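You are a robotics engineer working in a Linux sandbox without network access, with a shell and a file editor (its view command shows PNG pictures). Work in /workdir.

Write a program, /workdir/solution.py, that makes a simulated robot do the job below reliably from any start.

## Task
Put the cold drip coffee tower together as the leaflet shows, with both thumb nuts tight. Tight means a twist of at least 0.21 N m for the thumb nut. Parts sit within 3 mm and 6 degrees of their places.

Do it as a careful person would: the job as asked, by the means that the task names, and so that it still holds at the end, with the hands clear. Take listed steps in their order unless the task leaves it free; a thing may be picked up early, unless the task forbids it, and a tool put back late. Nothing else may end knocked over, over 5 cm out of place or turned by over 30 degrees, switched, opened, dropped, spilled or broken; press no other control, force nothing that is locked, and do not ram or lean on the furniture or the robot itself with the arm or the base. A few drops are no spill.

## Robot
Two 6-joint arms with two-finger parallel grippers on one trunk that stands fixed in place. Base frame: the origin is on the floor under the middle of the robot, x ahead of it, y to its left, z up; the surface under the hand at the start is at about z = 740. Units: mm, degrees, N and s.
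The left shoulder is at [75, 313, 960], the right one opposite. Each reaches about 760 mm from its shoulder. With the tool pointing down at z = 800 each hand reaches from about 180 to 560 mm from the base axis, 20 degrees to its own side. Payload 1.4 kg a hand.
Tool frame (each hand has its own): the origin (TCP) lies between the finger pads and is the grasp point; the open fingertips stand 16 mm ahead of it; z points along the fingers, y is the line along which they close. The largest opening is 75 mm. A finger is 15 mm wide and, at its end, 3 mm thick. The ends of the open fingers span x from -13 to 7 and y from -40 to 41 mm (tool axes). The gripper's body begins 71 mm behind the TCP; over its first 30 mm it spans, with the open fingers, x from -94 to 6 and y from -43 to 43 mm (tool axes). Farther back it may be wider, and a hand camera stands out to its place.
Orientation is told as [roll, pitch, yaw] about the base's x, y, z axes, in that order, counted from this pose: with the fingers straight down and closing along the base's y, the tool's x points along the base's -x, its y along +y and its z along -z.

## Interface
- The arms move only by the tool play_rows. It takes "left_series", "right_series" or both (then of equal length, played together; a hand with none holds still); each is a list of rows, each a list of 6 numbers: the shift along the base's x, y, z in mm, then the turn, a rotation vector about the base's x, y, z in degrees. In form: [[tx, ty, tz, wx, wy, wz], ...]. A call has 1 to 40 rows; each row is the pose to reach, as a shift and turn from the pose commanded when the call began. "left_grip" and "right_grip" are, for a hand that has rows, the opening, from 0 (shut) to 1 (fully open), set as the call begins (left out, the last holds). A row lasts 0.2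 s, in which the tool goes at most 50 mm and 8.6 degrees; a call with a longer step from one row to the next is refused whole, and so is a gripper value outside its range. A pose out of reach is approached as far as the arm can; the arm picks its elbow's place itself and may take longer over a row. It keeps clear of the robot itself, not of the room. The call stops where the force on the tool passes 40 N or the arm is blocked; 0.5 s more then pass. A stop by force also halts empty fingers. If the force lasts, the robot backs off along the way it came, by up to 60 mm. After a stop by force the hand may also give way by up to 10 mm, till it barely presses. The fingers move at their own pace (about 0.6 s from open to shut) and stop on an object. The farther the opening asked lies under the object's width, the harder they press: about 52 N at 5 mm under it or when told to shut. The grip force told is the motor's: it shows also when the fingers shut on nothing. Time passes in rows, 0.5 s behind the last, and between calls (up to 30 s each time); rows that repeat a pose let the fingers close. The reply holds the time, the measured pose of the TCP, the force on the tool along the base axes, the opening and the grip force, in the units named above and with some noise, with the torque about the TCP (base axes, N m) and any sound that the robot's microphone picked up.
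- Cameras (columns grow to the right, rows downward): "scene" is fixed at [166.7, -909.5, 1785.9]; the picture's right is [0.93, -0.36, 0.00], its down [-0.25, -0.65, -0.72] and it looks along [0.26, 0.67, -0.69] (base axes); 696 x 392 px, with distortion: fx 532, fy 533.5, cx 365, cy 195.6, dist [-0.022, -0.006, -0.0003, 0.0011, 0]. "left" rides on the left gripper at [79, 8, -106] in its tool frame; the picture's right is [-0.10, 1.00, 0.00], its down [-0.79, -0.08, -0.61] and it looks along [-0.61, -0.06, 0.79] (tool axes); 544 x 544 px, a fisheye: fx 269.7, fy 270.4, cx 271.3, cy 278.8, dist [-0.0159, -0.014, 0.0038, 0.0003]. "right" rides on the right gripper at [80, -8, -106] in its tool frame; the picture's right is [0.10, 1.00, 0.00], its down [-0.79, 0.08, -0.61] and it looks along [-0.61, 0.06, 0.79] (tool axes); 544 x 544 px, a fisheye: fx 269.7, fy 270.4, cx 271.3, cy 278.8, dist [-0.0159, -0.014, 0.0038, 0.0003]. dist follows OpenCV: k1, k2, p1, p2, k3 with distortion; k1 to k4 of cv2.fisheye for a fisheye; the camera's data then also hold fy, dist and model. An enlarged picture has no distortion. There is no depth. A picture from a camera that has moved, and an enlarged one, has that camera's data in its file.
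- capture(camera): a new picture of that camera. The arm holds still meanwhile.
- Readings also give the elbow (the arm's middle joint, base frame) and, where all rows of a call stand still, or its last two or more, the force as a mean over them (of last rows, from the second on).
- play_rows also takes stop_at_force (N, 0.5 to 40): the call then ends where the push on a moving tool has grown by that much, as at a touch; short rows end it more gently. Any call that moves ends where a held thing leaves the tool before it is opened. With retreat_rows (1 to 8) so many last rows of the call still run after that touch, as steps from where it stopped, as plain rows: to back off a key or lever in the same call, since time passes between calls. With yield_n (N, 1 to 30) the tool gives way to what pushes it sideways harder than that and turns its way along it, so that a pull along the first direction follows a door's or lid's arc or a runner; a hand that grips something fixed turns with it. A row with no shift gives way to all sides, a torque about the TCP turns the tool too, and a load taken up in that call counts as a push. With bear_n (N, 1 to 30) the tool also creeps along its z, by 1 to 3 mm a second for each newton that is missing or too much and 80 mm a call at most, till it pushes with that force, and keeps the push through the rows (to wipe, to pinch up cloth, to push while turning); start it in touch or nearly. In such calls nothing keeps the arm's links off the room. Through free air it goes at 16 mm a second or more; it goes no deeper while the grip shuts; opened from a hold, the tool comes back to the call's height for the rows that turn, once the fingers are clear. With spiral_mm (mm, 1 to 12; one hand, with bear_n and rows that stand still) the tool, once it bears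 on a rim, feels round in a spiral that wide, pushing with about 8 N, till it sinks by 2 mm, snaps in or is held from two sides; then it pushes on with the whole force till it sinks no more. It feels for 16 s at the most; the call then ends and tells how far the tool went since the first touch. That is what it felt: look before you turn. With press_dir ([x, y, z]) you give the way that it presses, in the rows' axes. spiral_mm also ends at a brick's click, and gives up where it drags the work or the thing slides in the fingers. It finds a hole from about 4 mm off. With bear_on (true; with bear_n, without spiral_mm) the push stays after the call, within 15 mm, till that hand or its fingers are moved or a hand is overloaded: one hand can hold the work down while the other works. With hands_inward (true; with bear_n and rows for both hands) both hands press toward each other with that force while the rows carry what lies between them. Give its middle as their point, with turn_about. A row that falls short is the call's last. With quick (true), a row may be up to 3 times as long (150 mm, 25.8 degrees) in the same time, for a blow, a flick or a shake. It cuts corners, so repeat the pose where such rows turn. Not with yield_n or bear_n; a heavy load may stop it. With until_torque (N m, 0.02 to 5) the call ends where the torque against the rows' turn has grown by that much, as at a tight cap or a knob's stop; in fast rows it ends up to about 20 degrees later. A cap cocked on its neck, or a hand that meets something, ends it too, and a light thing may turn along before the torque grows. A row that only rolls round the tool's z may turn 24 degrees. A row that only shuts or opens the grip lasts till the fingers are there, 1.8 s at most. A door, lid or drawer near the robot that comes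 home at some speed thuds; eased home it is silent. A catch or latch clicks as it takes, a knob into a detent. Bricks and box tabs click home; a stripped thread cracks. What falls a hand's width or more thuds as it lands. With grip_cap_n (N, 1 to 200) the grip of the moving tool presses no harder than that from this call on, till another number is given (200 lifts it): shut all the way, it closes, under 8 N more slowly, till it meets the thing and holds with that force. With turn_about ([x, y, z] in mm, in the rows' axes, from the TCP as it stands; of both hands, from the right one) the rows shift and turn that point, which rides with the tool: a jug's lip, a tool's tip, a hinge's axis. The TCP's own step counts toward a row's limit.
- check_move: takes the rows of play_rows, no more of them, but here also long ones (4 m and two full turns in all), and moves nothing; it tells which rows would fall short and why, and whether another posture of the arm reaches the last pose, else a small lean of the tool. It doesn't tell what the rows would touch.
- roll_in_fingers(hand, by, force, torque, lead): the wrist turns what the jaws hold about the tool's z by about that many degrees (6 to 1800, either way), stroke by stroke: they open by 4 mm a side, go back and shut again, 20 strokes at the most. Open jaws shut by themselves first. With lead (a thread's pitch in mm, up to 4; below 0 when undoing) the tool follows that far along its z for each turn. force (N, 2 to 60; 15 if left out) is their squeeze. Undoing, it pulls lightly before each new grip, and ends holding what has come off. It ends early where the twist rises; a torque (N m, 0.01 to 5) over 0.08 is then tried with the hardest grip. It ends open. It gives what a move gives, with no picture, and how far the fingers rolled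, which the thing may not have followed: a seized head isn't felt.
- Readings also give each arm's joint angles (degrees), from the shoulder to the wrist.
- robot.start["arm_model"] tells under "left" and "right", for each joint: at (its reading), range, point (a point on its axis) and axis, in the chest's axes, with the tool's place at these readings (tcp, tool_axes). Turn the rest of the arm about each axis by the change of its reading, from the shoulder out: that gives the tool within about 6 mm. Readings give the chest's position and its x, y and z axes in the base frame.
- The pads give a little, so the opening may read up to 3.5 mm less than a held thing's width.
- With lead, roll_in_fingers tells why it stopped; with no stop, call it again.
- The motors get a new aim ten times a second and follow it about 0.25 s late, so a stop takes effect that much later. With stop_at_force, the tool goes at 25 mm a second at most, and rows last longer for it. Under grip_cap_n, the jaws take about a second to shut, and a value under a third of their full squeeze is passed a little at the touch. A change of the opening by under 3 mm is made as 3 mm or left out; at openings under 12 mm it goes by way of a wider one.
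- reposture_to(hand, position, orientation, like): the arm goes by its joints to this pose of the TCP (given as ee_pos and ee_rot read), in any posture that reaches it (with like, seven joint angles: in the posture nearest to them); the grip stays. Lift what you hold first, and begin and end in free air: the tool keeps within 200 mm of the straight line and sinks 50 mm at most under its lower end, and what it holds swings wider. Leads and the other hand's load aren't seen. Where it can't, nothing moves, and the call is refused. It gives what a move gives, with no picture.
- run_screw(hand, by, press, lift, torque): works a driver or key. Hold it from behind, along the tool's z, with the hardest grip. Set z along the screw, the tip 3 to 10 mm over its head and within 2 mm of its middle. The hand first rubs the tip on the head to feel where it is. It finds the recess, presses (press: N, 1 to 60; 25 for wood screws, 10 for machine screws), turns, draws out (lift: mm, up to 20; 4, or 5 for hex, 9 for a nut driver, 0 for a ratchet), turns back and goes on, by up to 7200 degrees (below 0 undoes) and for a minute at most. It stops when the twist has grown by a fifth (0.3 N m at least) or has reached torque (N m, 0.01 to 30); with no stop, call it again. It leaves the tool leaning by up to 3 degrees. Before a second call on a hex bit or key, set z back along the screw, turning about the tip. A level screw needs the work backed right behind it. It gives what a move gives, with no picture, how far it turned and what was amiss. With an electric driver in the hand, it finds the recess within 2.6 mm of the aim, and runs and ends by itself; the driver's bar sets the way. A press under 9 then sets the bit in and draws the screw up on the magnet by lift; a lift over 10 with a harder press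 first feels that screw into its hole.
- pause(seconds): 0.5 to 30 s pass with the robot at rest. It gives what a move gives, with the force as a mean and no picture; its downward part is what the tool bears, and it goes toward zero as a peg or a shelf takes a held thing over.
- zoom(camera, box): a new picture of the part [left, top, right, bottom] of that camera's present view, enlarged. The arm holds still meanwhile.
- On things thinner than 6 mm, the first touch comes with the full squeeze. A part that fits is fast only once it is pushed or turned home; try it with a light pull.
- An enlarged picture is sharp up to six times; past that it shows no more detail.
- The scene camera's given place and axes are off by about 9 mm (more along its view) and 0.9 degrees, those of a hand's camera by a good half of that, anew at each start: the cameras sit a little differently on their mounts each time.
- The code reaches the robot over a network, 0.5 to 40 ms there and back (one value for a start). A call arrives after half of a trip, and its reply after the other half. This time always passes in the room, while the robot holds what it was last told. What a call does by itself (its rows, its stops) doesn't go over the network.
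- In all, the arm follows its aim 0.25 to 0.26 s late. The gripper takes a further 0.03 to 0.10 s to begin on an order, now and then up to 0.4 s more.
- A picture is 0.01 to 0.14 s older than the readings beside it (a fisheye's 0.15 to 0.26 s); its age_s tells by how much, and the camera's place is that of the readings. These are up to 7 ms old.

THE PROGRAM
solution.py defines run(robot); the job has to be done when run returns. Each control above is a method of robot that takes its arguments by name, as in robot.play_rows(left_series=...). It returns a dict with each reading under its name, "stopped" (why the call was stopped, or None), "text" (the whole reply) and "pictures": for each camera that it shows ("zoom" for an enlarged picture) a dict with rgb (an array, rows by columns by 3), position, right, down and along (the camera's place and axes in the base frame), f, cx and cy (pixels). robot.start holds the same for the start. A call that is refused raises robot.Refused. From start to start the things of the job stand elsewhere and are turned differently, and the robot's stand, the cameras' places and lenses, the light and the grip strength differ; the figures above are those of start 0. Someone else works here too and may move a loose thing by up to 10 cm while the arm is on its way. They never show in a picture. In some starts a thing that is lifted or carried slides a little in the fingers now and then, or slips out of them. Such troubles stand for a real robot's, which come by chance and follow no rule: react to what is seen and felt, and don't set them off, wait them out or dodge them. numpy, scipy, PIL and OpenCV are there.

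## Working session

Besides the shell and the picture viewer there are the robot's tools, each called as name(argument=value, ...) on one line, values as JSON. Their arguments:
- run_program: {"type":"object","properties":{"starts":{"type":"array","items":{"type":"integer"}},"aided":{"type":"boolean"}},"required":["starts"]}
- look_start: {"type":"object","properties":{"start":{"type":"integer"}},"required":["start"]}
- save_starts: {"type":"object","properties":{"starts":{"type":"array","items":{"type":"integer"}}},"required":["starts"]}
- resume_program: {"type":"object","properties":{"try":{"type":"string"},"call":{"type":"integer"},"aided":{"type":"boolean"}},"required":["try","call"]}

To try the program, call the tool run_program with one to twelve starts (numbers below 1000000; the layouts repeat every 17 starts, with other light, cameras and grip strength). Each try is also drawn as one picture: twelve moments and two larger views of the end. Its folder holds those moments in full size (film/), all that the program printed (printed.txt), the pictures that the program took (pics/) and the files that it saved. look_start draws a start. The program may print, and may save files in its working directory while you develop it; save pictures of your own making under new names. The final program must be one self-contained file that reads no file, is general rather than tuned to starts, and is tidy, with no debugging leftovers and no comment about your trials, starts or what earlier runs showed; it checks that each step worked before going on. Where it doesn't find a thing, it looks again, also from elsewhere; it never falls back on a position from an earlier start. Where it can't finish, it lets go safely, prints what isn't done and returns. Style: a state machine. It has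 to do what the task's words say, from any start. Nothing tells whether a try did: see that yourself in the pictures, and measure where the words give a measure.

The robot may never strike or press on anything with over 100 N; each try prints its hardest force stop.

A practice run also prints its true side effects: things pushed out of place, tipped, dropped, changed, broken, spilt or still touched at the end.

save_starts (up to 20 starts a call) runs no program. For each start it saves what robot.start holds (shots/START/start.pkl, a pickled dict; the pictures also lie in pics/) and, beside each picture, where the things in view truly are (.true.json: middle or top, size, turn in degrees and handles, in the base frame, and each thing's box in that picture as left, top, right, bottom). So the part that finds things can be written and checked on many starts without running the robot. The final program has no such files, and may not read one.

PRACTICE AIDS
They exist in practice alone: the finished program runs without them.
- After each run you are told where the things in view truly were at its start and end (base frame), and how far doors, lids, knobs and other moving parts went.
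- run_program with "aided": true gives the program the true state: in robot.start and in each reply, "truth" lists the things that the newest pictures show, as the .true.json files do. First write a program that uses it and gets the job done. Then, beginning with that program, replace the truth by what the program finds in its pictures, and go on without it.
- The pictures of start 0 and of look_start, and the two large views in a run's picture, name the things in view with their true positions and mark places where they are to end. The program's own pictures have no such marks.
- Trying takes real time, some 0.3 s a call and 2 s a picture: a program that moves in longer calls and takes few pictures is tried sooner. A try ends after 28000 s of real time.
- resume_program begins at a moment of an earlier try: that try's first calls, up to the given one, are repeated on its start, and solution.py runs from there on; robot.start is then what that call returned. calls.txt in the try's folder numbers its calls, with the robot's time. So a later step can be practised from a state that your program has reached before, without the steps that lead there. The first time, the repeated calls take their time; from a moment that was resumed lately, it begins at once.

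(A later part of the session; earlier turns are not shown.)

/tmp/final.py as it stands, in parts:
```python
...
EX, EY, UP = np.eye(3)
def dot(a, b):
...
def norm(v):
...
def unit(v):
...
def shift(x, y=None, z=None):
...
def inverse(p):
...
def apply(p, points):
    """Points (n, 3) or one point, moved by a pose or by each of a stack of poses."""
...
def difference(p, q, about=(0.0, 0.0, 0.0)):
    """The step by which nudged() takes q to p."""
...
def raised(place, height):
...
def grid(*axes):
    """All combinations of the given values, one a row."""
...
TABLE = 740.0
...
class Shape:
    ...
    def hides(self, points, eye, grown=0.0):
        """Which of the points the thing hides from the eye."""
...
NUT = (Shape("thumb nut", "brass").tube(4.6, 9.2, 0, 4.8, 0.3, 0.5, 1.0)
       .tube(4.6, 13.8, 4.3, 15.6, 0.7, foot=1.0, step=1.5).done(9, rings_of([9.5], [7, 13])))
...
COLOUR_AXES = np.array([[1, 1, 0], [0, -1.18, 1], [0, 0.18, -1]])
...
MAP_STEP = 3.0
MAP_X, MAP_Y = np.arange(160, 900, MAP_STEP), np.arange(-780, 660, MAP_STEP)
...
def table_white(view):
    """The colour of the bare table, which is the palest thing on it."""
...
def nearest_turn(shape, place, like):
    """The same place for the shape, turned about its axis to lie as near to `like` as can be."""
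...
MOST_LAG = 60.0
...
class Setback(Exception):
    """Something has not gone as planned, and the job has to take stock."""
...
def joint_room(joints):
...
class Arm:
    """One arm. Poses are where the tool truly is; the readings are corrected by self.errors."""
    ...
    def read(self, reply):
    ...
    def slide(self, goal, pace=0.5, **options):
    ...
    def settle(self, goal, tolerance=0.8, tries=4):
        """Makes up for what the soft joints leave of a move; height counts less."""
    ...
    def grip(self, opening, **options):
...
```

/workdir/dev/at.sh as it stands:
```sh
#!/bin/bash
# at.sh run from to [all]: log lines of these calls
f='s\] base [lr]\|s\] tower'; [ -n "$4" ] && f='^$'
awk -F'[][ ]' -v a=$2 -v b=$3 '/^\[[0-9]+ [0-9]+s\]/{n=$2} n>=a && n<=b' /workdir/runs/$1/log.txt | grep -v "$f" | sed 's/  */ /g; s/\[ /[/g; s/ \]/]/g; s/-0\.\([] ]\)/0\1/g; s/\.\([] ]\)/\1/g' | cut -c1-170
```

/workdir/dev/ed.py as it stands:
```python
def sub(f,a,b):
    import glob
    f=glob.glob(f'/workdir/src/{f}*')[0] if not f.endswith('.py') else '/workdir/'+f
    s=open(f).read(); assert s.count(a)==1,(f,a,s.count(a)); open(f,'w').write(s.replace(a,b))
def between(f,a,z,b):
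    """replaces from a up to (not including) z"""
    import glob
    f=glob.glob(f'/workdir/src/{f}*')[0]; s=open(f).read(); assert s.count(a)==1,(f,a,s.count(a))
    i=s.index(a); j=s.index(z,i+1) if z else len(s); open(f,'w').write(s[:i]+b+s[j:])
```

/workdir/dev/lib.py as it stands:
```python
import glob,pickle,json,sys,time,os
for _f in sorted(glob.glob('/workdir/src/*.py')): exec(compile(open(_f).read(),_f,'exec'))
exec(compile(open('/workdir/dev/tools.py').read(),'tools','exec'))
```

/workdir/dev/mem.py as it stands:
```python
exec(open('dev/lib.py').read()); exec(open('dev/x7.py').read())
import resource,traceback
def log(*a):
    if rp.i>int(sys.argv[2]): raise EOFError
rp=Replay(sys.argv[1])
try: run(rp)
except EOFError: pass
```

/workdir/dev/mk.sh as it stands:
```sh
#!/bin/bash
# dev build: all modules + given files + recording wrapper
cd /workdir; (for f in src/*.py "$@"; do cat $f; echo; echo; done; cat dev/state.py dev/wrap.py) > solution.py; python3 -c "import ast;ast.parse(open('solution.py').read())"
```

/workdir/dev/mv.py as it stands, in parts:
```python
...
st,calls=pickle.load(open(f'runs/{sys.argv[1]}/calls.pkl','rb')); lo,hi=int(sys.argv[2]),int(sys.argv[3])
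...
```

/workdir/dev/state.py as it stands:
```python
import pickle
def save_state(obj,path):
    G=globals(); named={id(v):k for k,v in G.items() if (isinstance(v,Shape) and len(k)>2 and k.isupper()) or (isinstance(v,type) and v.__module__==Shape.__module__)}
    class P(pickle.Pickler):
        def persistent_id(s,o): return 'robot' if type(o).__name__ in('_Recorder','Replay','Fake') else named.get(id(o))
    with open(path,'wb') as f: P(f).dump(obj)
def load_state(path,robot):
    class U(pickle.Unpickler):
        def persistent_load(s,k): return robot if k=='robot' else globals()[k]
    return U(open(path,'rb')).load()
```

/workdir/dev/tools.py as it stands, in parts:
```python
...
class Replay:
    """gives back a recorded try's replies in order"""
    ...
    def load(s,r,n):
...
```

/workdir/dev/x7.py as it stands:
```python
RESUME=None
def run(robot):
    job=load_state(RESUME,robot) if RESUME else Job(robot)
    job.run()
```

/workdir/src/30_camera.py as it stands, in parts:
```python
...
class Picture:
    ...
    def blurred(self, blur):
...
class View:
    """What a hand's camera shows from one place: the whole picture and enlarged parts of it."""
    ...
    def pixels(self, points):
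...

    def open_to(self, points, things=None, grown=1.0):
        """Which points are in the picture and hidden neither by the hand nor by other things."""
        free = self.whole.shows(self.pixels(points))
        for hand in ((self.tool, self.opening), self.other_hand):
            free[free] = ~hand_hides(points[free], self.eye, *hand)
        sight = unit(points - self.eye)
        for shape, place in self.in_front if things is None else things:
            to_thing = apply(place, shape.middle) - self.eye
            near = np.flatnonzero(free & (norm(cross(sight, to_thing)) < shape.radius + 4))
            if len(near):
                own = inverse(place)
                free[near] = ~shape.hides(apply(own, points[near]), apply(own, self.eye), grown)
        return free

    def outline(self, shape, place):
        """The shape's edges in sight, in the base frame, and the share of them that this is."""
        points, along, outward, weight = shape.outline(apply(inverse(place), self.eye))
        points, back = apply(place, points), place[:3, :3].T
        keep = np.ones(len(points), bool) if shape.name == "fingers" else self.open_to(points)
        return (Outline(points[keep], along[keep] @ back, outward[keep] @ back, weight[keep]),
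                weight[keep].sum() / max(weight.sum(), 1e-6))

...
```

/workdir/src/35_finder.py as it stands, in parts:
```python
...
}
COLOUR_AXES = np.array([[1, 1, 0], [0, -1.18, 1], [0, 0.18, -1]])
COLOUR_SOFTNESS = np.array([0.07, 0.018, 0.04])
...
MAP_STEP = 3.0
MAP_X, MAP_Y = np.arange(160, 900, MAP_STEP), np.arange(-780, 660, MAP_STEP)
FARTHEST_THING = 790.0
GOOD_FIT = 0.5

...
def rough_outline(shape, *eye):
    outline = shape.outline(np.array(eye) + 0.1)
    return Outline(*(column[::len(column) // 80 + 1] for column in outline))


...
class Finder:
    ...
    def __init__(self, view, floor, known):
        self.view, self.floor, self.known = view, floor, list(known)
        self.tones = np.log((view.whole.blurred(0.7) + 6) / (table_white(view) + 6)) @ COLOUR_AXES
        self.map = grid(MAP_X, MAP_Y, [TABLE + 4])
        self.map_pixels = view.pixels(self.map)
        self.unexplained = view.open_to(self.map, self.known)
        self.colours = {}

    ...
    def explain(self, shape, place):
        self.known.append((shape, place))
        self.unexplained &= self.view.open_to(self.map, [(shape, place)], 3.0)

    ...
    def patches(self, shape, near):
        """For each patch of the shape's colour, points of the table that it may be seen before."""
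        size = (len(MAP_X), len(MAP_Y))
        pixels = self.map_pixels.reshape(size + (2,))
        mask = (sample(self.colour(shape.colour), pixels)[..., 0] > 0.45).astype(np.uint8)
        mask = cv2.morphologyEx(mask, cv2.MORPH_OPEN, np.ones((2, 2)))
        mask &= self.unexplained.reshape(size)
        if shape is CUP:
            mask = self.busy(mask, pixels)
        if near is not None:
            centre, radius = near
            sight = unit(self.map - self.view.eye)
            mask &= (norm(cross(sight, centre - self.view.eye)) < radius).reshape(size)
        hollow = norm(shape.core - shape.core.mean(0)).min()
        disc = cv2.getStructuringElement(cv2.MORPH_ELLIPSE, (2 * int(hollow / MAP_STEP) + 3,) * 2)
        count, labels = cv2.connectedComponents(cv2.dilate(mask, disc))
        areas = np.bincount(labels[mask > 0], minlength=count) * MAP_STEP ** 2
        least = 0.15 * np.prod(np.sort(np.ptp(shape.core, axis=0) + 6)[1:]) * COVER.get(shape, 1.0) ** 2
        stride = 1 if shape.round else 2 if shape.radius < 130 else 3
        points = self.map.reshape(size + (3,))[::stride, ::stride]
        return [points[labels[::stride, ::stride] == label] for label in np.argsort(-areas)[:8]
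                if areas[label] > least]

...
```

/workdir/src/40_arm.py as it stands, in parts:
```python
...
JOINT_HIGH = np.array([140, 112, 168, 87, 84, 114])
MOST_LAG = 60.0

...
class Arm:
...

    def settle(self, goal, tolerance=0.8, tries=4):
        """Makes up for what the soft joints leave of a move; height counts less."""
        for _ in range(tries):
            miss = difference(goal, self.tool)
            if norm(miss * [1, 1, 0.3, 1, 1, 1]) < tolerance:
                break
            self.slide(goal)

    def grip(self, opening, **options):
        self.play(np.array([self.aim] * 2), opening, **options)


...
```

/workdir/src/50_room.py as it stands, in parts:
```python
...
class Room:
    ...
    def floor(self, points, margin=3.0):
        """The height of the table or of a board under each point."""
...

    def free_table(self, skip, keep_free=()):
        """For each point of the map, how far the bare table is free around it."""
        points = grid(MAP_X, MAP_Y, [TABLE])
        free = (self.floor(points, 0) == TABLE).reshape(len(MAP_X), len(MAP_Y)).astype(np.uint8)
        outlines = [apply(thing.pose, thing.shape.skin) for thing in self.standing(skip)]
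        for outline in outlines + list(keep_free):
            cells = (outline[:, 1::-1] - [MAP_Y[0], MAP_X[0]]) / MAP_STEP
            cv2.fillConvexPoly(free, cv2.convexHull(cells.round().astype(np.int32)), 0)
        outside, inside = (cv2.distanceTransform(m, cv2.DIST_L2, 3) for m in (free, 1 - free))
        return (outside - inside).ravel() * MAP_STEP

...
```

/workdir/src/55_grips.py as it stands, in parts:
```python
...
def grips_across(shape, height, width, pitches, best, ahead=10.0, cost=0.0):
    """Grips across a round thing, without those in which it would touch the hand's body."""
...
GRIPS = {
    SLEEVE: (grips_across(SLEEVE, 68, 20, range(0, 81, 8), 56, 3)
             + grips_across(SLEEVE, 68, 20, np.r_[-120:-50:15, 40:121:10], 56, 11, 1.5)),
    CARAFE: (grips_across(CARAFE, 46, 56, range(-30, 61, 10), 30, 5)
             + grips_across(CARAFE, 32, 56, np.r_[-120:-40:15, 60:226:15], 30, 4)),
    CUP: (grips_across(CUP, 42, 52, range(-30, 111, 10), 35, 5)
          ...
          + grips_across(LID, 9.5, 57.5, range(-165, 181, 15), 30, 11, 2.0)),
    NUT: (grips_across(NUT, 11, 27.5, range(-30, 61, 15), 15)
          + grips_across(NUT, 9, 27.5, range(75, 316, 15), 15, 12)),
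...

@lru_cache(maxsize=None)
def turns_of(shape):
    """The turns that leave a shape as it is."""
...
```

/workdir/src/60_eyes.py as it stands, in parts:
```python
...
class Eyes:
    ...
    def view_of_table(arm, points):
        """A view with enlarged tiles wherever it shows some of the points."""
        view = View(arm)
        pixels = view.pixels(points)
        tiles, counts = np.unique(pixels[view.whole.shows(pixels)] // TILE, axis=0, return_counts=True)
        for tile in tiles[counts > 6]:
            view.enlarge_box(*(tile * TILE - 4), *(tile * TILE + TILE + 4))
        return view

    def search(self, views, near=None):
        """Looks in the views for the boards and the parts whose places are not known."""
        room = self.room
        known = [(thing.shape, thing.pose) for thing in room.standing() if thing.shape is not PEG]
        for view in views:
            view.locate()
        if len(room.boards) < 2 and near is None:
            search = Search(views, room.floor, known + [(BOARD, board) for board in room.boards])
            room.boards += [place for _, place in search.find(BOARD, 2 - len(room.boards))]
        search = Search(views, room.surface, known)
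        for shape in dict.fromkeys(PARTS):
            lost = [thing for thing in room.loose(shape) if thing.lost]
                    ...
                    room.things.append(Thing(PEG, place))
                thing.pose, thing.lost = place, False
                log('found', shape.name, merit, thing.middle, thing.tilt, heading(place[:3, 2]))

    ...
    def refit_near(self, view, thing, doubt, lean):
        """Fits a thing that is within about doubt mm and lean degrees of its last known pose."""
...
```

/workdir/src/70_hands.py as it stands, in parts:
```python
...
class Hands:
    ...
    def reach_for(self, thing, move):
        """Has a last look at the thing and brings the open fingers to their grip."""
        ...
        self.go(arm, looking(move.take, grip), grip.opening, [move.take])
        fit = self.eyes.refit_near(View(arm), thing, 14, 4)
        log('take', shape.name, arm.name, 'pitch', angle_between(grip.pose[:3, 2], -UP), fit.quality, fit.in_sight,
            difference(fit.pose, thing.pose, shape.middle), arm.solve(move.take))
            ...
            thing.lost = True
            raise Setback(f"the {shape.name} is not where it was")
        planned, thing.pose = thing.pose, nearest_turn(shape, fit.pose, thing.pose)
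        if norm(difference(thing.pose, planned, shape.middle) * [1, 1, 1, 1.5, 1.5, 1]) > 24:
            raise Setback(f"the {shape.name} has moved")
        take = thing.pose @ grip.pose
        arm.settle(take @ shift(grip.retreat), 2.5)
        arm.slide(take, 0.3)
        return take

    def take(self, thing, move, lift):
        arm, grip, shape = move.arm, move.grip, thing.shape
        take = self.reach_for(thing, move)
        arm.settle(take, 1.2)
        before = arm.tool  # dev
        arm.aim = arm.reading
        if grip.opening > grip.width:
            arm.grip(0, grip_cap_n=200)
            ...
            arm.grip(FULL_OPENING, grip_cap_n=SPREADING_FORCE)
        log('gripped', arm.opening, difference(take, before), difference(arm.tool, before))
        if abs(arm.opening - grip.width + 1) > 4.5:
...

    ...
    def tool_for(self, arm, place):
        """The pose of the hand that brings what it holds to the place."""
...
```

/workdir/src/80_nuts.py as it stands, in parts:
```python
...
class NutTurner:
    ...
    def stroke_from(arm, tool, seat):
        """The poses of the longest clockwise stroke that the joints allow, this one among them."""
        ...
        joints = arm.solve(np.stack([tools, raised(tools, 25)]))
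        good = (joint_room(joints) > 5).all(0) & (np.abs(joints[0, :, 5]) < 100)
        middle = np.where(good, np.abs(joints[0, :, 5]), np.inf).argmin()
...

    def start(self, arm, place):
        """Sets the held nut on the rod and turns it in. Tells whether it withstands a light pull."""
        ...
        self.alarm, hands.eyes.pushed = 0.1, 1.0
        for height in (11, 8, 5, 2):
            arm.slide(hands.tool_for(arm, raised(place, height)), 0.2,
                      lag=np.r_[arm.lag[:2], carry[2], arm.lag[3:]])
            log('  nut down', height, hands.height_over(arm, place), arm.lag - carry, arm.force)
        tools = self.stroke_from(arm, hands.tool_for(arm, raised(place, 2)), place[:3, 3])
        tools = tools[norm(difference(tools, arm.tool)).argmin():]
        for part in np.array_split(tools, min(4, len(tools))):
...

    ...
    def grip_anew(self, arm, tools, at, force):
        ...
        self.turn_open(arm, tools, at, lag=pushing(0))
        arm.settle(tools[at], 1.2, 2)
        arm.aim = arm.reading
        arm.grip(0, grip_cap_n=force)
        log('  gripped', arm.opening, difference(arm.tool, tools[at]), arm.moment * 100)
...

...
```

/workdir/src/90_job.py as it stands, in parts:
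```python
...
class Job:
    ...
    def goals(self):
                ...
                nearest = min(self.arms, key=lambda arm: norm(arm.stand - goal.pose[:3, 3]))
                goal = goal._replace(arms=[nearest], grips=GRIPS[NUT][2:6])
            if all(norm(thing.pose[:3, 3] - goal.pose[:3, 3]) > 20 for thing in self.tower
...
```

```bash
cd /workdir && dev/at.sh 036_start3 1250 1263; cat dev/mv.py; python3 dev/mv.py 036_start3 1272 1278; cat runs/036_start3/printed.txt; python3 - <<'E'
import pickle
s,c=pickle.load(open('/workdir/runs/036_start3/calls.pkl','rb'))
for i in (1274,1275): print(c[i][1], c[i][2]['text'][:900])
E
```

```text
[1251 1166s] over [0.67, 0.0] [0.99, 0.0] [1.7 0.7 -1.1 2.3 -0.6] [0 0 0 0 0]
[1251 1166s] check thumb nut 0.67 [0.9 -1.6 -1.1] 2.34
[1252 1168s] -- CHOOSE
[1252 1168s] -- TAKE
[1252 1168s] move thumb nut 49.78 [605.6 66.2 754.5] 87.9 to [404.5 391.2 753.8] 90.0 True
[1256 1193s] take thumb nut left pitch 105.0 0.55 1.0 [1.6 0.1 -7.5 3.6 -0.6 1.8] [-17.3 62.9 64.8 29.6 10.5 -105.9]
[1263 1201s] gripped 26.7 [-0.1 1 -3.8 0.4 0.1 0] [7 -0.7 -2.4 -0.1 -1.5 0.5]
exec(open('dev/lib.py').read())
st,calls=pickle.load(open(f'runs/{sys.argv[1]}/calls.pkl','rb')); lo,hi=int(sys.argv[2]),int(sys.argv[3])
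def rd(r,h): a,b,c=r[h+'_ee_rot']; return pose(facing(c,-b,a),r[h+'_ee_pos'])
last={h:rd(st,h) for h in('left','right')}; np.set_printoptions(precision=1)
for i,(n,k,r) in enumerate(calls,1):
    if isinstance(r,str) or 'left_ee_pos' not in r: continue
    for h in last:
        now=rd(r,h)
        if (h+'_series' in k or k.get('hand')==h) and lo<=i<=hi:
            S=np.array([60,300 if h=='left' else -300,960.]); rows=k.get(h+'_series',[[0]*6]); aim=nudged(last[h],rows[-1])
            print(i,h[0],len(rows),'cmd',np.array(rows[-1])[:3],'miss',difference(now,aim),'dq',joints_for(now,S)-joints_for(aim,S),'F',np.array(r[h+'_force']),r[h+'_opening'],r.get('stopped') or '')
        last[h]=now
1272 l 2 cmd [-0.6 -1.3 -0.8] miss [ 0.4  0.8  0.2 -0.2  0.1  0.1] dq [ 0.2  0.1 -0.3  0.3  0.2  0.1] F [-2.  -0.3 -0.9] 26.7 
1273 l 2 cmd [-0.  -1.2 -0.2] miss [ 0.   0.7  0.2 -0.1 -0.   0. ] dq [ 0.1 -0.1  0.  -0.   0.1  0.1] F [-2.6  0.2  0.2] 26.7 
1274 l 6 cmd [ -0.6   0.8 -12. ] miss [ 0.8 -0.5  0.8 -0.1  0.1  0.1] dq [-0.   0.  -0.4  0.4  0.1 -0.1] F [ 0.6 -0.5 -0.3] 26.7 
1275 l 7 cmd [ -1.2   3.  -30.5] miss [ 2.7 -1.1 24.3  2.4  0.2 -0.5] dq [-1.3 -3.2 -1.   4.4 -2.4 -0.6] F [-1.6 -5.6 15.8] 25.2 
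1276 l 2 cmd [0. 0. 0.] miss [ 3.1  1.7  3.3  1.3 -0.6 -0.2] dq [-0.3 -0.2 -0.2 -0.3 -1.3  0. ] F [ 3.5 -0.4 -1.4] 45.5 stopped in row 1 (left hand): the force on the tool passed its limit at 40 N (the readings are from after the stop); the commanded pose is now the measured one
{'left_series': [[-0.097, 0.247, -2.54, -0.213, -0.103, -0.003], [-0.292, 0.74, -7.621, -0.639, -0.308, -0.01], [-0.585, 1.48, -15.241, -1.278, -0.616, -0.019], [-0.877, 2.221, -22.862, -1.916, -0.924, -0.029], [-1.072, 2.714, -27.942, -2.342, -1.129, -0.035], [-1.169, 2.961, -30.483, -2.555, -1.232, -0.039], [-1.169, 2.961, -30.483, -2.555, -1.232, -0.039]]} t: 1218.3
left_ee_pos: [407.1, 394.3, 759.7]
left_ee_rot: [8.9, 10.0, -63.4]
left_force: [-1.6, -5.6, 15.8]
left_moment: [-0.1, 0.19, 0.09]
left_opening: 25.2
left_gripper_force: 51.7
left_joint angles: [-3.0, 36.8, 0.0, 113.6, 25.3, 102.6, -67.6]
left_elbow: [237.9, 309.0, 1171.0]
right_ee_pos: [313.3, -105.2, 1002.5]
right_ee_rot: [-1.5, -12.9, 37.5]
right_force: [0.1, -1.1, -0.7]
right_moment: [0.02, 0.0, -0.03]
right_opening: 44.0
right_gripper_force: 0.0
right_joint angles: [38.3, 8.2, 0.0, 89.8, 69.1, 91.7, 0.9]
right_elbow: [105.1, -263.9, 1221.2]
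left joints allow a turn about the tool's z of: [40.0, -200.0]
chest position: [-0.1, -0.2, 959.8]
chest axes: [[1.0, 0.0, 0.0003], [0.0, 1.0, 0.0003], [-0.0003, -0.0003, 1.0]]
{'left_series': [[0.0, 0.0, 0.0, 0.0, 0.0, 0.0], [0.0, 0.0, 0.0, 0.0, 0.0, 0.0]], 'grip_cap_n': 200, 'left_grip': 0.66} t: 1219.1
left_ee_pos: [410.2, 396.0, 763.0]
left_ee_rot: [10.0, 10.9, -63.4]
left_force: [3.5, -0.4, -1.4]
left_mean force: [-1.35, -5.45, 15.97]
left_moment: [0.04, 0.05, 0.02]
left_opening: 45.5
left_gripper_force: 0.0
left_joint angles: [-2.7, 36.6, 0.0, 113.5, 24.9, 103.9, -67.6]
left_elbow: [237.0, 308.0, 1171.8]
right_ee_pos: [313.2, -105.2, 1002.5]
right_ee_rot: [-1.5, -12.9, 37.5]
right_force: [-0.3, 0.3, -0.2]
right_mean force: [-0.99, -0.83, -1.5]
right_moment: [0.0, -0.03, -0.02]
right_opening: 44.0
right_gripper_force: 0.0
right_joint angles: [38.3, 8.2, 0.0, 89.8, 69.1, 91.7, 0.9]
right_elbow: [105.1, -263.9, 1221.2]
left joints allow a turn about the tool's z of: [50.0, -190.0]
chest position: [0.1, 0.1, 959.8]
chest axes: [[1.0, 0.0, 0.0], [0.0, 1.0, 0.0], [0.0, 0.0, 1.0]]
stops so far: 1, the hardest at 40 N
stopped in row 1 (left hand): the force on the tool passed its 
```

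```bash
cd /workdir && export OMP_NUM_THREADS=1 OPENBLAS_NUM_THREADS=1
python3 - <<'E'
exec(open('/workdir/dev/ed.py').read())
# memory
sub('35','''MAP_X, MAP_Y = np.arange(160, 900, MAP_STEP), np.arange(-780, 660, MAP_STEP)
''','''MAP_X, MAP_Y = np.arange(160, 900, MAP_STEP), np.arange(-780, 660, MAP_STEP)
MAP = grid(MAP_X, MAP_Y, [TABLE + 4])
''')
sub('35','''        self.tones = np.log((view.whole.blurred(0.7) + 6) / (table_white(view) + 6)) @ COLOUR_AXES
        self.map = grid(MAP_X, MAP_Y, [TABLE + 4])
        self.map_pixels = view.pixels(self.map)
        self.unexplained = view.open_to(self.map, self.known)
''','''        self.tones = np.log((view.whole.blurred(0.7) + 6) / (table_white(view) + 6)) @ COLOUR_AXES
        self.map_pixels = view.pixels(MAP).astype(np.float32)
        self.unexplained = np.hstack([view.open_to(part, self.known) for part in np.array_split(MAP, 16)])
''')
sub('35','COLOUR_AXES = np.array([[1, 1, 0], [0, -1.18, 1], [0, 0.18, -1]])','COLOUR_AXES = np.float32([[1, 1, 0], [0, -1.18, 1], [0, 0.18, -1]])')
sub('35','self.view.open_to(self.map, [(shape, place)], 3.0)','~self.view.behind(MAP, shape, place, 3.0)')
sub('35','unit(self.map - self.view.eye)','unit(MAP - self.view.eye)')
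sub('35','points = self.map.reshape','points = MAP.reshape')
between('30','        sight = unit(points - self.eye)\n        for shape, place in self.in_front','    def outline(self, shape, place):','''        for shape, place in self.in_front if things is None else things:
            free &= ~self.behind(points, shape, place)
        return free

''')
sub('30','''    def open_to(self, points, things=None, grown=1.0):
''','''    def behind(self, points, shape, place, grown=1.0):
        """Which points a thing hides."""
        sight, to_thing = points - self.eye, apply(place, shape.middle) - self.eye
        past = to_thing @ to_thing - (shape.radius + 4) ** 2
        hidden = (sight @ to_thing) ** 2 > past * dot(sight, sight)
        if hidden.any():
            own = inverse(place)
            hidden[hidden] = shape.hides(apply(own, points[hidden]), apply(own, self.eye), grown)
        return hidden

    def open_to(self, points, things=None):
''')
# arriving without winding up
between('40','    def settle(self, goal','    def grip(self, opening','''    def settle(self, goal, tolerance, tries=4):
        """Goes to a pose and makes up for what the soft joints leave of the way; height counts less.

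        Where it meets something, it stays without pressing. The lag is counted anew from there.
        """
        free = self.lag
        for _ in range(tries):
            if norm(difference(goal, self.tool) * [1, 1, 0.3, 1, 1, 1]) < tolerance:
                break
            self.slide(goal, 0.35)
            if norm((self.lag - free)[:3]) > TOUCHING_LAG:
                log('touching', self.lag - free, difference(goal, self.tool))
                self.slide(raised(self.tool, 1), 0.35, lag=free)
                break
        self.aim = self.reading

''')
sub('40','MOST_LAG = 60.0','TOUCHING_LAG, MOST_LAG = 11.0, 60.0')
sub('70','''        arm.settle(take @ shift(grip.retreat), 2.5)
        arm.slide(take, 0.3)
        return take
''','''        arm.settle(take @ shift(grip.retreat), 2.5)
        arm.settle(take, 1.2, 5)
        log('arrived', difference(take, arm.tool))
''')
sub('70','''        take = self.reach_for(thing, move)
        arm.settle(take, 1.2)
        before = arm.tool  # dev
        arm.aim = arm.reading
''','''        self.reach_for(thing, move)
        before = arm.tool  # dev
''')
sub('70',"log('gripped', arm.opening, difference(take, before), difference(arm.tool, before))","log('gripped', arm.opening, difference(arm.tool, before))")
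sub('75','''        arm.slide(take, 0.3)
        arm.aim = arm.reading
''','''        arm.settle(take, 3, 1)
''')
sub('80','''        arm.settle(tools[at], 1.2, 2)
        arm.aim = arm.reading
''','''        arm.settle(tools[at], 1.2, 2)
''')
# things do not sink into the table
sub('50','''    def free_table(self''','''    def unsunk(self, shape, place, way=UP, leeway=0.0):
        """The place, shifted along a way as far as it takes to get the shape out of the table."""
        points = apply(place, shape.skin)
        sunk = (self.floor(points, -5) - points[:, 2]).max() - leeway
        return shift(way / way[2] * max(sunk, 0)) @ place

    def free_table(self''')
sub('60','                thing.pose, thing.lost = place, False\n','                thing.pose, thing.lost = room.unsunk(shape, place), False\n')
sub('70','''        fit = self.eyes.refit_near(View(arm), thing, 14, 4)
''','''        view = View(arm)
        fit = self.eyes.refit_near(view, thing, 14, 4)
''')
sub('70','''        planned, thing.pose = thing.pose, nearest_turn(shape, fit.pose, thing.pose)
''','''        seen = self.room.unsunk(shape, fit.pose, view.eye - thing.middle, 2.5)
        planned, thing.pose = thing.pose, nearest_turn(shape, seen, thing.pose)
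''')
# nuts
sub('55','grips_across(NUT, 11, 27.5, range(-30, 61, 15), 15)','grips_across(NUT, 11, 27.5, range(-35, 61, 15), 25)')
sub('90','grips=GRIPS[NUT][2:6]','grips=GRIPS[NUT][3:6]')
sub('80','good = (joint_room(joints) > 5).all(0) & (np.abs(joints[0, :, 5]) < 100)','good = (joint_room(joints) > [[4], [2]]).all(0) & (np.abs(joints[0, :, 5]) < 80)')
sub('80','''        for height in (11, 8, 5, 2):
''','''        tools = self.stroke_from(arm, hands.tool_for(arm, raised(place, -2)), place[:3, 3])
        if len(tools) < 12:
            raise Setback("the thumb nut has turned too far in the fingers")
        for height in (11, 8, 4, -2):
''')
sub('80','''        tools = self.stroke_from(arm, hands.tool_for(arm, raised(place, 2)), place[:3, 3])
''','')
E
grep -n "grid(MAP_X" src/*; timeout 500 python3 dev/mem.py 036_start1 96 2>&1 | tail -12
```

```text
src/35_finder.py:20:MAP = grid(MAP_X, MAP_Y, [TABLE + 4])
src/50_room.py:84:        points = grid(MAP_X, MAP_Y, [TABLE])
src/55_grips.py:162:        points, shape = grid(MAP_X, MAP_Y, [TABLE]), thing.shape
95 ('found', 'shelf', np.float64(0.8032854943563559)) 549 549 849 28
95 ('found', 'sleeve', np.float64(0.80969297980294)) 569 556 855 37
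95 ('found', 'sleeve', np.float64(0.7517813239133764)) 569 556 855 37
95 ('found', 'sleeve', np.float64(0.7488974827455533)) 569 556 855 37
95 ('found', 'sleeve', np.float64(0.733849837955674)) 569 556 855 37
95 ('found', 'lid', np.float64(0.7555674226312342)) 569 557 856 44
95 ('found', 'thumb nut', np.float64(0.5991975832404504)) 587 574 873 48
95 ('found', 'thumb nut', np.float64(0.5782195509300019)) 587 574 873 48
95 ('found', 'sieve', np.float64(0.7508823399288345)) 587 575 874 54
95 ('found', 'filter cup', np.float64(0.636116481075862)) 619 606 906 73
95 ('--', 'CHOOSE') 619 606 906 73
95 ('--', 'TAKE') 619 607 906 80
```

```bash
cd /workdir && export OMP_NUM_THREADS=1 OPENBLAS_NUM_THREADS=1 && cat > dev/t.py <<'E'
exec(open('dev/lib.py').read()); exec(open('dev/x7.py').read())
import tracemalloc,traceback
def log(*a):
    if a[0]=='found' and a[1]=='shelf':
        print(tracemalloc.get_traced_memory())
        for s in tracemalloc.take_snapshot().statistics('lineno')[:9]: print(s)
        raise EOFError
tracemalloc.start()
rp=Replay('036_start1')
try: run(rp)
except EOFError: pass
E
python3 dev/t.py
```

```text
(441570948, 467577292)
/workdir/src/20_shapes.py:148: size=155 MiB, count=61664, average=2636 B
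/workdir/src/30_camera.py:48: size=102 MiB, count=60, average=1734 KiB
tools:40: size=60.9 MiB, count=173, average=360 KiB
/workdir/src/30_camera.py:59: size=40.6 MiB, count=25, average=1665 KiB
/workdir/src/35_finder.py:69: size=20.3 MiB, count=36, average=578 KiB
/workdir/src/35_finder.py:59: size=20.3 MiB, count=14, average=1486 KiB
tools:32: size=8825 KiB, count=180469, average=50 B
/workdir/src/35_finder.py:60: size=5558 KiB, count=12, average=463 KiB
/workdir/src/35_finder.py:44: size=2890 KiB, count=30832, average=96 B
```

```bash
cd /workdir && export OMP_NUM_THREADS=1 OPENBLAS_NUM_THREADS=1 && python3 - <<'E'
exec(open('/workdir/dev/ed.py').read())
sub('35','''@lru_cache(maxsize=None)
def rough_outline''','''@lru_cache(maxsize=4000)
def rough_outline''')
sub('35','column[::len(column) // 80 + 1] for','column[::len(column) // 80 + 1].copy() for')
sub('50','''        points = grid(MAP_X, MAP_Y, [TABLE])
        free = (self.floor(points, 0)''','''        free = (self.floor(MAP, 0)''')
E
timeout 500 python3 dev/mem.py 036_start1 96 2>&1 | tail -2; dev/mk.sh dev/x7.py
```

```text
95 ('--', 'CHOOSE') 451 438 737 64
95 ('--', 'TAKE') 451 438 737 71
```

run_program(starts=[2,5,8,13,4,10,0])

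```text
start 2: the program ran to its end; ended at 485 s after 568 calls; force stops 0; side effects: none; picture: runs/037_start2/film.png
truly, at the start (base frame, mm): dripper base middle [476.0, -4.0, 853.0], turned 2.0 degrees; pillar sleeve middle [447.0, 330.0, 791.0], turned -86.0 degrees; pillar sleeve middle [468.0, -272.0, 791.0], turned -91.0 degrees; dripper shelf middle [664.0, 305.0, 754.0], turned -66.0 degrees; pillar sleeve middle [453.0, 260.0, 791.0], turned -86.0 degrees; pillar sleeve middle [470.0, -202.0, 791.0], turned -91.0 degrees; dripper shelf middle [537.0, 166.0, 754.0], turned 88.0 degrees; small carafe middle [531.0, -115.0, 781.0], turned -10.0 degrees; filter cup middle [746.0, -234.0, 766.0], turned -76.0 degrees; coffee sieve middle [429.0, -327.0, 769.0], turned -176.0 degrees; dripper tank middle [697.0, -131.0, 789.0], turned 62.0 degrees; knobbed lid middle [572.0, -225.0, 763.0], turned -99.0 degrees; thumb nut middle [516.0, 401.0, 748.0], turned 78.0 degrees; thumb nut middle [445.0, -151.0, 756.0], turned 7.0 degrees; dripper frame board middle [552.0, 267.0, 753.0], turned -86.0 degrees; tea towel middle [152.0, -800.0, 880.0], its own corners [[-63.0, -642.0, 880.0], [-66.0, -942.0, 881.0], [357.0, -951.0, 880.0], [360.0, -651.0, 880.0]], 100% lying open
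truly, at the end (base frame, mm): dripper base middle [314.0, -10.0, 853.0], turned -88.0 degrees; pillar sleeve middle [447.0, 330.0, 791.0], turned -86.0 degrees; pillar sleeve middle [312.0, 62.0, 805.0], turned -50.0 degrees; dripper shelf middle [664.0, 305.0, 754.0], turned -66.0 degrees; pillar sleeve middle [453.0, 260.0, 791.0], turned -86.0 degrees; pillar sleeve middle [317.0, -82.0, 805.0], turned -39.0 degrees; dripper shelf middle [314.0, -10.0, 854.0], turned 92.0 degrees; small carafe middle [314.0, -10.0, 795.0], turned -20.0 degrees; filter cup middle [746.0, -234.0, 766.0], turned -76.0 degrees; coffee sieve middle [429.0, -329.0, 769.0], turned -177.0 degrees; dripper tank middle [696.0, -131.0, 789.0], turned 62.0 degrees; knobbed lid middle [572.0, -226.0, 763.0], turned -98.0 degrees; thumb nut middle [516.0, 401.0, 748.0], turned 78.0 degrees; thumb nut middle [444.0, -153.0, 756.0], turned 8.0 degrees; dripper frame board middle [552.0, 267.0, 753.0], turned -86.0 degrees; dripper cup board middle [569.0, -206.0, 753.0], turned -91.0 degrees
Not done: filter cup (it is out of reach)
Not done: sieve (it is out of reach)
Not done: sleeve (it is out of reach)
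Not done: sleeve (it is out of reach)
Not done: shelf (it is out of reach)
Not done: thumb nut (it is out of reach)
Not done: thumb nut (it is out of reach)
Not done: tank (it is out of reach)
Not done: lid (it is out of reach)

start 5: the program ran to its end; ended at 1644 s after 1622 calls; force stops 0; side effects: none; picture: runs/037_start5/film.png
truly, at the start (base frame, mm): dripper base middle [462.0, -70.0, 853.0], turned 98.0 degrees; pillar sleeve middle [418.0, 246.0, 791.0], turned -92.0 degrees; pillar sleeve middle [420.0, -370.0, 791.0], turned -90.0 degrees; dripper shelf middle [663.0, 245.0, 753.0], turned -27.0 degrees; pillar sleeve middle [415.0, 176.0, 791.0], turned -92.0 degrees; pillar sleeve middle [420.0, -300.0, 791.0], turned -90.0 degrees; dripper shelf middle [515.0, 173.0, 754.0], turned -93.0 degrees; small carafe middle [510.0, -235.0, 781.0], turned -90.0 degrees; filter cup middle [643.0, -453.0, 766.0], turned 18.0 degrees; coffee sieve middle [560.0, -300.0, 772.0], turned -90.0 degrees; dripper tank middle [692.0, -266.0, 781.0], turned 125.0 degrees; knobbed lid middle [523.0, -417.0, 762.0], turned -114.0 degrees; thumb nut middle [386.0, 136.0, 756.0], turned 24.0 degrees; thumb nut middle [391.0, -421.0, 751.0], turned -13.0 degrees; dripper frame board middle [515.0, 173.0, 753.0], turned -92.0 degrees; dripper cup board middle [520.0, -300.0, 753.0], turned -90.0 degrees
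truly, at the end (base frame, mm): dripper base middle [315.0, -15.0, 853.0], turned 86.0 degrees; pillar sleeve middle [320.0, 57.0, 805.0], turned -128.0 degrees; pillar sleeve middle [310.0, -87.0, 903.0], turned -32.0 degrees; dripper shelf middle [315.0, -15.0, 952.0], turned -94.0 degrees; pillar sleeve middle [320.0, 57.0, 903.0], turned -121.0 degrees; pillar sleeve middle [310.0, -87.0, 805.0], turned 10.0 degrees; dripper shelf middle [316.0, -15.0, 854.0], turned -94.0 degrees; small carafe middle [316.0, -14.0, 795.0], turned -127.0 degrees; filter cup middle [316.0, -15.0, 866.0], turned 138.0 degrees; coffee sieve middle [317.0, -14.0, 888.0], turned -63.0 degrees; dripper tank middle [316.0, -14.0, 977.0], turned -152.0 degrees; knobbed lid middle [317.0, -14.0, 1025.0], turned -24.0 degrees; thumb nut middle [320.0, 57.0, 966.0], turned 177.0 degrees; thumb nut middle [310.0, -87.0, 966.0], turned -159.0 degrees; dripper cup board middle [520.0, -302.0, 753.0], turned -90.0 degrees; dripper frame board middle [514.0, 180.0, 753.0], turned -95.0 degrees

start 8: the program ran to its end; ended at 2064 s after 2156 calls; force stops 0; side effects: none; picture: runs/037_start8/film.png
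truly, at the start (base frame, mm): dripper base middle [486.0, -161.0, 853.0], turned -89.0 degrees; pillar sleeve middle [403.0, 178.0, 791.0], turned -94.0 degrees; pillar sleeve middle [424.0, -481.0, 791.0], turned -87.0 degrees; dripper shelf middle [623.0, 57.0, 754.0], turned -101.0 degrees; pillar sleeve middle [399.0, 108.0, 791.0], turned -94.0 degrees; pillar sleeve middle [420.0, -412.0, 791.0], turned -87.0 degrees; dripper shelf middle [521.0, 149.0, 754.0], turned 82.0 degrees; small carafe middle [507.0, -342.0, 781.0], turned -87.0 degrees; filter cup middle [341.0, -326.0, 766.0], turned -151.0 degrees; coffee sieve middle [504.0, -436.0, 772.0], turned 23.0 degrees; dripper tank middle [695.0, -363.0, 773.0], turned 102.0 degrees; knobbed lid middle [516.0, -525.0, 762.0], turned 39.0 degrees; thumb nut middle [422.0, 8.0, 756.0], turned -87.0 degrees; thumb nut middle [576.0, -325.0, 756.0], turned 86.0 degrees; dripper cup board middle [520.0, -407.0, 753.0], turned -87.0 degrees; dripper frame board middle [498.0, 101.0, 753.0], turned -94.0 degrees
truly, at the end (base frame, mm): dripper base middle [315.0, -14.0, 853.0], turned -83.0 degrees; pillar sleeve middle [306.0, 57.0, 805.0], turned -166.0 degrees; pillar sleeve middle [307.0, 57.0, 903.0], turned -6.0 degrees; dripper shelf middle [315.0, -14.0, 952.0], turned -83.0 degrees; pillar sleeve middle [323.0, -86.0, 805.0], turned -79.0 degrees; pillar sleeve middle [323.0, -86.0, 903.0], turned -19.0 degrees; dripper shelf middle [314.0, -14.0, 854.0], turned 96.0 degrees; small carafe middle [316.0, -14.0, 795.0], turned -70.0 degrees; filter cup middle [315.0, -13.0, 866.0], turned 13.0 degrees; coffee sieve middle [316.0, -13.0, 888.0], turned 88.0 degrees; dripper tank middle [316.0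, -14.0, 977.0], turned -168.0 degrees; knobbed lid middle [316.0, -14.0, 1025.0], turned 127.0 degrees; thumb nut middle [306.0, 57.0, 966.0], turned 32.0 degrees; thumb nut middle [323.0, -86.0, 966.0], turned -116.0 degrees; dripper cup board middle [520.0, -407.0, 753.0], turned -87.0 degrees; dripper frame board middle [493.0, 175.0, 753.0], turned -118.0 degrees

start 13: the program ran to its end; ended at 1624 s after 1604 calls; force stops 0; side effects: none; picture: runs/037_start13/film.png
truly, at the start (base frame, mm): dripper base middle [470.0, -62.0, 853.0], turned 83.0 degrees; pillar sleeve middle [397.0, 264.0, 791.0], turned -81.0 degrees; pillar sleeve middle [420.0, -370.0, 791.0], turned -90.0 degrees; dripper shelf middle [601.0, 226.0, 754.0], turned -79.0 degrees; pillar sleeve middle [408.0, 195.0, 791.0], turned -81.0 degrees; pillar sleeve middle [420.0, -300.0, 791.0], turned -90.0 degrees; dripper shelf middle [507.0, 211.0, 754.0], turned -82.0 degrees; small carafe middle [510.0, -235.0, 781.0], turned -90.0 degrees; filter cup middle [601.0, -392.0, 776.0], turned 25.0 degrees; coffee sieve middle [560.0, -300.0, 772.0], turned -90.0 degrees; dripper tank middle [620.0, -88.0, 768.0], turned 152.0 degrees; knobbed lid middle [518.0, -402.0, 763.0], turned 101.0 degrees; thumb nut middle [453.0, 126.0, 756.0], turned 144.0 degrees; thumb nut middle [493.0, -295.0, 756.0], turned -34.0 degrees; dripper cup board middle [520.0, -300.0, 753.0], turned -90.0 degrees; dripper frame board middle [507.0, 211.0, 753.0], turned -81.0 degrees
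truly, at the end (base frame, mm): dripper base middle [328.0, -10.0, 853.0], turned 89.0 degrees; pillar sleeve middle [330.0, 63.0, 805.0], turned -108.0 degrees; pillar sleeve middle [327.0, -82.0, 903.0], turned -35.0 degrees; dripper shelf middle [328.0, -10.0, 952.0], turned -91.0 degrees; pillar sleeve middle [330.0, 62.0, 903.0], turned -104.0 degrees; pillar sleeve middle [327.0, -82.0, 805.0], turned 14.0 degrees; dripper shelf middle [328.0, -9.0, 854.0], turned -91.0 degrees; small carafe middle [328.0, -9.0, 795.0], turned -99.0 degrees; filter cup middle [329.0, -8.0, 866.0], turned 32.0 degrees; coffee sieve middle [329.0, -7.0, 888.0], turned -46.0 degrees; dripper tank middle [328.0, -11.0, 977.0], turned 37.0 degrees; knobbed lid middle [328.0, -11.0, 1025.0], turned 162.0 degrees; thumb nut middle [330.0, 62.0, 966.0], turned -88.0 degrees; thumb nut middle [327.0, -82.0, 966.0], turned 64.0 degrees; dripper cup board middle [520.0, -300.0, 753.0], turned -90.0 degrees; dripper frame board middle [507.0, 211.0, 753.0], turned -81.0 degrees

start 4: the program ran to its end; ended at 1601 s after 1607 calls; force stops 0; side effects: none; picture: runs/037_start4/film.png
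truly, at the start (base frame, mm): dripper base middle [499.0, 115.0, 853.0], turned -15.0 degrees; pillar sleeve middle [408.0, 393.0, 791.0], turned -79.0 degrees; pillar sleeve middle [428.0, -243.0, 791.0], turned -90.0 degrees; dripper shelf middle [613.0, 362.0, 754.0], turned -77.0 degrees; pillar sleeve middle [421.0, 324.0, 791.0], turned -79.0 degrees; pillar sleeve middle [428.0, -173.0, 791.0], turned -90.0 degrees; dripper shelf middle [520.0, 343.0, 754.0], turned -80.0 degrees; small carafe middle [508.0, -80.0, 781.0], turned -72.0 degrees; filter cup middle [649.0, -219.0, 776.0], turned -162.0 degrees; coffee sieve middle [568.0, -173.0, 772.0], turned -90.0 degrees; dripper tank middle [648.0, -97.0, 789.0], turned -31.0 degrees; knobbed lid middle [498.0, -274.0, 763.0], turned 75.0 degrees; thumb nut middle [388.0, 259.0, 751.0], turned 151.0 degrees; thumb nut middle [372.0, -27.0, 748.0], turned -120.0 degrees; dripper frame board middle [520.0, 343.0, 753.0], turned -79.0 degrees; dripper cup board middle [528.0, -173.0, 753.0], turned -90.0 degrees
truly, at the end (base frame, mm): dripper base middle [323.0, 15.0, 853.0], turned -81.0 degrees; pillar sleeve middle [312.0, 86.0, 903.0], turned -138.0 degrees; pillar sleeve middle [334.0, -57.0, 805.0], turned -55.0 degrees; dripper shelf middle [323.0, 15.0, 952.0], turned -81.0 degrees; pillar sleeve middle [312.0, 85.0, 805.0], turned 165.0 degrees; pillar sleeve middle [334.0, -57.0, 903.0], turned -64.0 degrees; dripper shelf middle [322.0, 14.0, 854.0], turned -81.0 degrees; small carafe middle [322.0, 15.0, 795.0], turned -84.0 degrees; filter cup middle [322.0, 16.0, 866.0], turned -142.0 degrees; coffee sieve middle [323.0, 16.0, 888.0], turned -64.0 degrees; dripper tank middle [323.0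, 16.0, 977.0], turned 0.0 degrees; knobbed lid middle [324.0, 17.0, 1025.0], turned 113.0 degrees; thumb nut middle [312.0, 86.0, 966.0], turned -92.0 degrees; thumb nut middle [334.0, -57.0, 966.0], turned 26.0 degrees; dripper frame board middle [520.0, 343.0, 753.0], turned -79.0 degrees; dripper cup board middle [531.0, -181.0, 753.0], turned -87.0 degrees

start 10: the program ran to its end; ended at 895 s after 1101 calls; force stops 0; side effects: none; picture: runs/037_start10/film.png
truly, at the start (base frame, mm): dripper base middle [471.0, -251.0, 853.0], turned 12.0 degrees; pillar sleeve middle [431.0, 70.0, 791.0], turned -91.0 degrees; pillar sleeve middle [430.0, -585.0, 791.0], turned -78.0 degrees; dripper shelf middle [657.0, 90.0, 754.0], turned -132.0 degrees; pillar sleeve middle [430.0, 0.0, 791.0], turned -91.0 degrees; pillar sleeve middle [416.0, -517.0, 791.0], turned -78.0 degrees; dripper shelf middle [530.0, -2.0, 754.0], turned -92.0 degrees; small carafe middle [497.0, -372.0, 778.0], turned -154.0 degrees; filter cup middle [624.0, -579.0, 776.0], turned 119.0 degrees; coffee sieve middle [398.0, -391.0, 768.0], turned 65.0 degrees; dripper tank middle [626.0, -456.0, 789.0], turned -121.0 degrees; knobbed lid middle [529.0, -611.0, 763.0], turned -7.0 degrees; thumb nut middle [372.0, -50.0, 748.0], turned 52.0 degrees; thumb nut middle [477.0, -495.0, 756.0], turned -25.0 degrees; dripper cup board middle [514.0, -497.0, 753.0], turned -78.0 degrees
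truly, at the end (base frame, mm): dripper base middle [320.0, -3.0, 853.0], turned 91.0 degrees; pillar sleeve middle [320.0, 69.0, 805.0], turned -135.0 degrees; pillar sleeve middle [319.0, 69.0, 903.0], turned 14.0 degrees; dripper shelf middle [575.0, -101.0, 754.0], turned -62.0 degrees; pillar sleeve middle [321.0, -75.0, 805.0], turned -82.0 degrees; pillar sleeve middle [321.0, -75.0, 903.0], turned -15.0 degrees; dripper shelf middle [321.0, -3.0, 854.0], turned -89.0 degrees; small carafe middle [321.0, -2.0, 795.0], turned -152.0 degrees; filter cup middle [322.0, -3.0, 866.0], turned 154.0 degrees; coffee sieve middle [322.0, -3.0, 888.0], turned 93.0 degrees; dripper tank middle [626.0, -456.0, 789.0], turned -121.0 degrees; knobbed lid middle [529.0, -611.0, 763.0], turned -7.0 degrees; thumb nut middle [478.0, 202.0, 748.0], turned 65.0 degrees; thumb nut middle [477.0, -495.0, 756.0], turned -25.0 degrees; dripper cup board middle [514.0, -497.0, 753.0], turned -78.0 degrees; dripper frame board middle [527.0, 7.0, 753.0], turned -94.0 degrees
Not done: shelf (there is no place to set it down)
Not done: thumb nut (there is no place to set it down)
Not done: thumb nut (there is no place to set it down)
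Not done: tank (there is no place to set it down)
Not done: lid (there is no place to set it down)

start 0: the program ran to its end; ended at 1628 s after 1578 calls; force stops 0; side effects: none; picture: runs/037_start0/film.png
truly, at the start (base frame, mm): dripper base middle [457.0, -9.0, 853.0], turned 156.0 degrees; pillar sleeve middle [468.0, 311.0, 791.0], turned -89.0 degrees; pillar sleeve middle [451.0, -326.0, 791.0], turned -88.0 degrees; dripper shelf middle [708.0, 332.0, 753.0], turned 107.0 degrees; pillar sleeve middle [469.0, 241.0, 791.0], turned -89.0 degrees; pillar sleeve middle [449.0, -256.0, 791.0], turned -88.0 degrees; dripper shelf middle [569.0, 243.0, 754.0], turned -90.0 degrees; small carafe middle [560.0, -350.0, 781.0], turned -39.0 degrees; filter cup middle [541.0, -180.0, 776.0], turned -85.0 degrees; coffee sieve middle [589.0, -251.0, 772.0], turned -88.0 degrees; dripper tank middle [665.0, -161.0, 789.0], turned -121.0 degrees; knobbed lid middle [506.0, -262.0, 763.0], turned 4.0 degrees; thumb nut middle [447.0, 177.0, 756.0], turned 152.0 degrees; thumb nut middle [650.0, -234.0, 756.0], turned -11.0 degrees; dripper cup board middle [549.0, -253.0, 753.0], turned -88.0 degrees
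truly, at the end (base frame, mm): dripper base middle [332.0, 5.0, 853.0], turned 93.0 degrees; pillar sleeve middle [328.0, 77.0, 903.0], turned -143.0 degrees; pillar sleeve middle [335.0, -67.0, 903.0], turned -37.0 degrees; dripper shelf middle [332.0, 5.0, 952.0], turned 93.0 degrees; pillar sleeve middle [329.0, 77.0, 805.0], turned 164.0 degrees; pillar sleeve middle [335.0, -67.0, 805.0], turned -40.0 degrees; dripper shelf middle [332.0, 5.0, 854.0], turned -87.0 degrees; small carafe middle [333.0, 5.0, 795.0], turned -28.0 degrees; filter cup middle [333.0, 4.0, 866.0], turned -99.0 degrees; coffee sieve middle [335.0, 5.0, 888.0], turned -50.0 degrees; dripper tank middle [333.0, 5.0, 977.0], turned -91.0 degrees; knobbed lid middle [333.0, 6.0, 1025.0], turned 52.0 degrees; thumb nut middle [329.0, 77.0, 966.0], turned -79.0 degrees; thumb nut middle [335.0, -67.0, 966.0], turned 109.0 degrees; dripper cup board middle [549.0, -254.0, 753.0], turned -88.0 degrees; dripper frame board middle [569.0, 243.0, 753.0], turned -89.0 degrees
```

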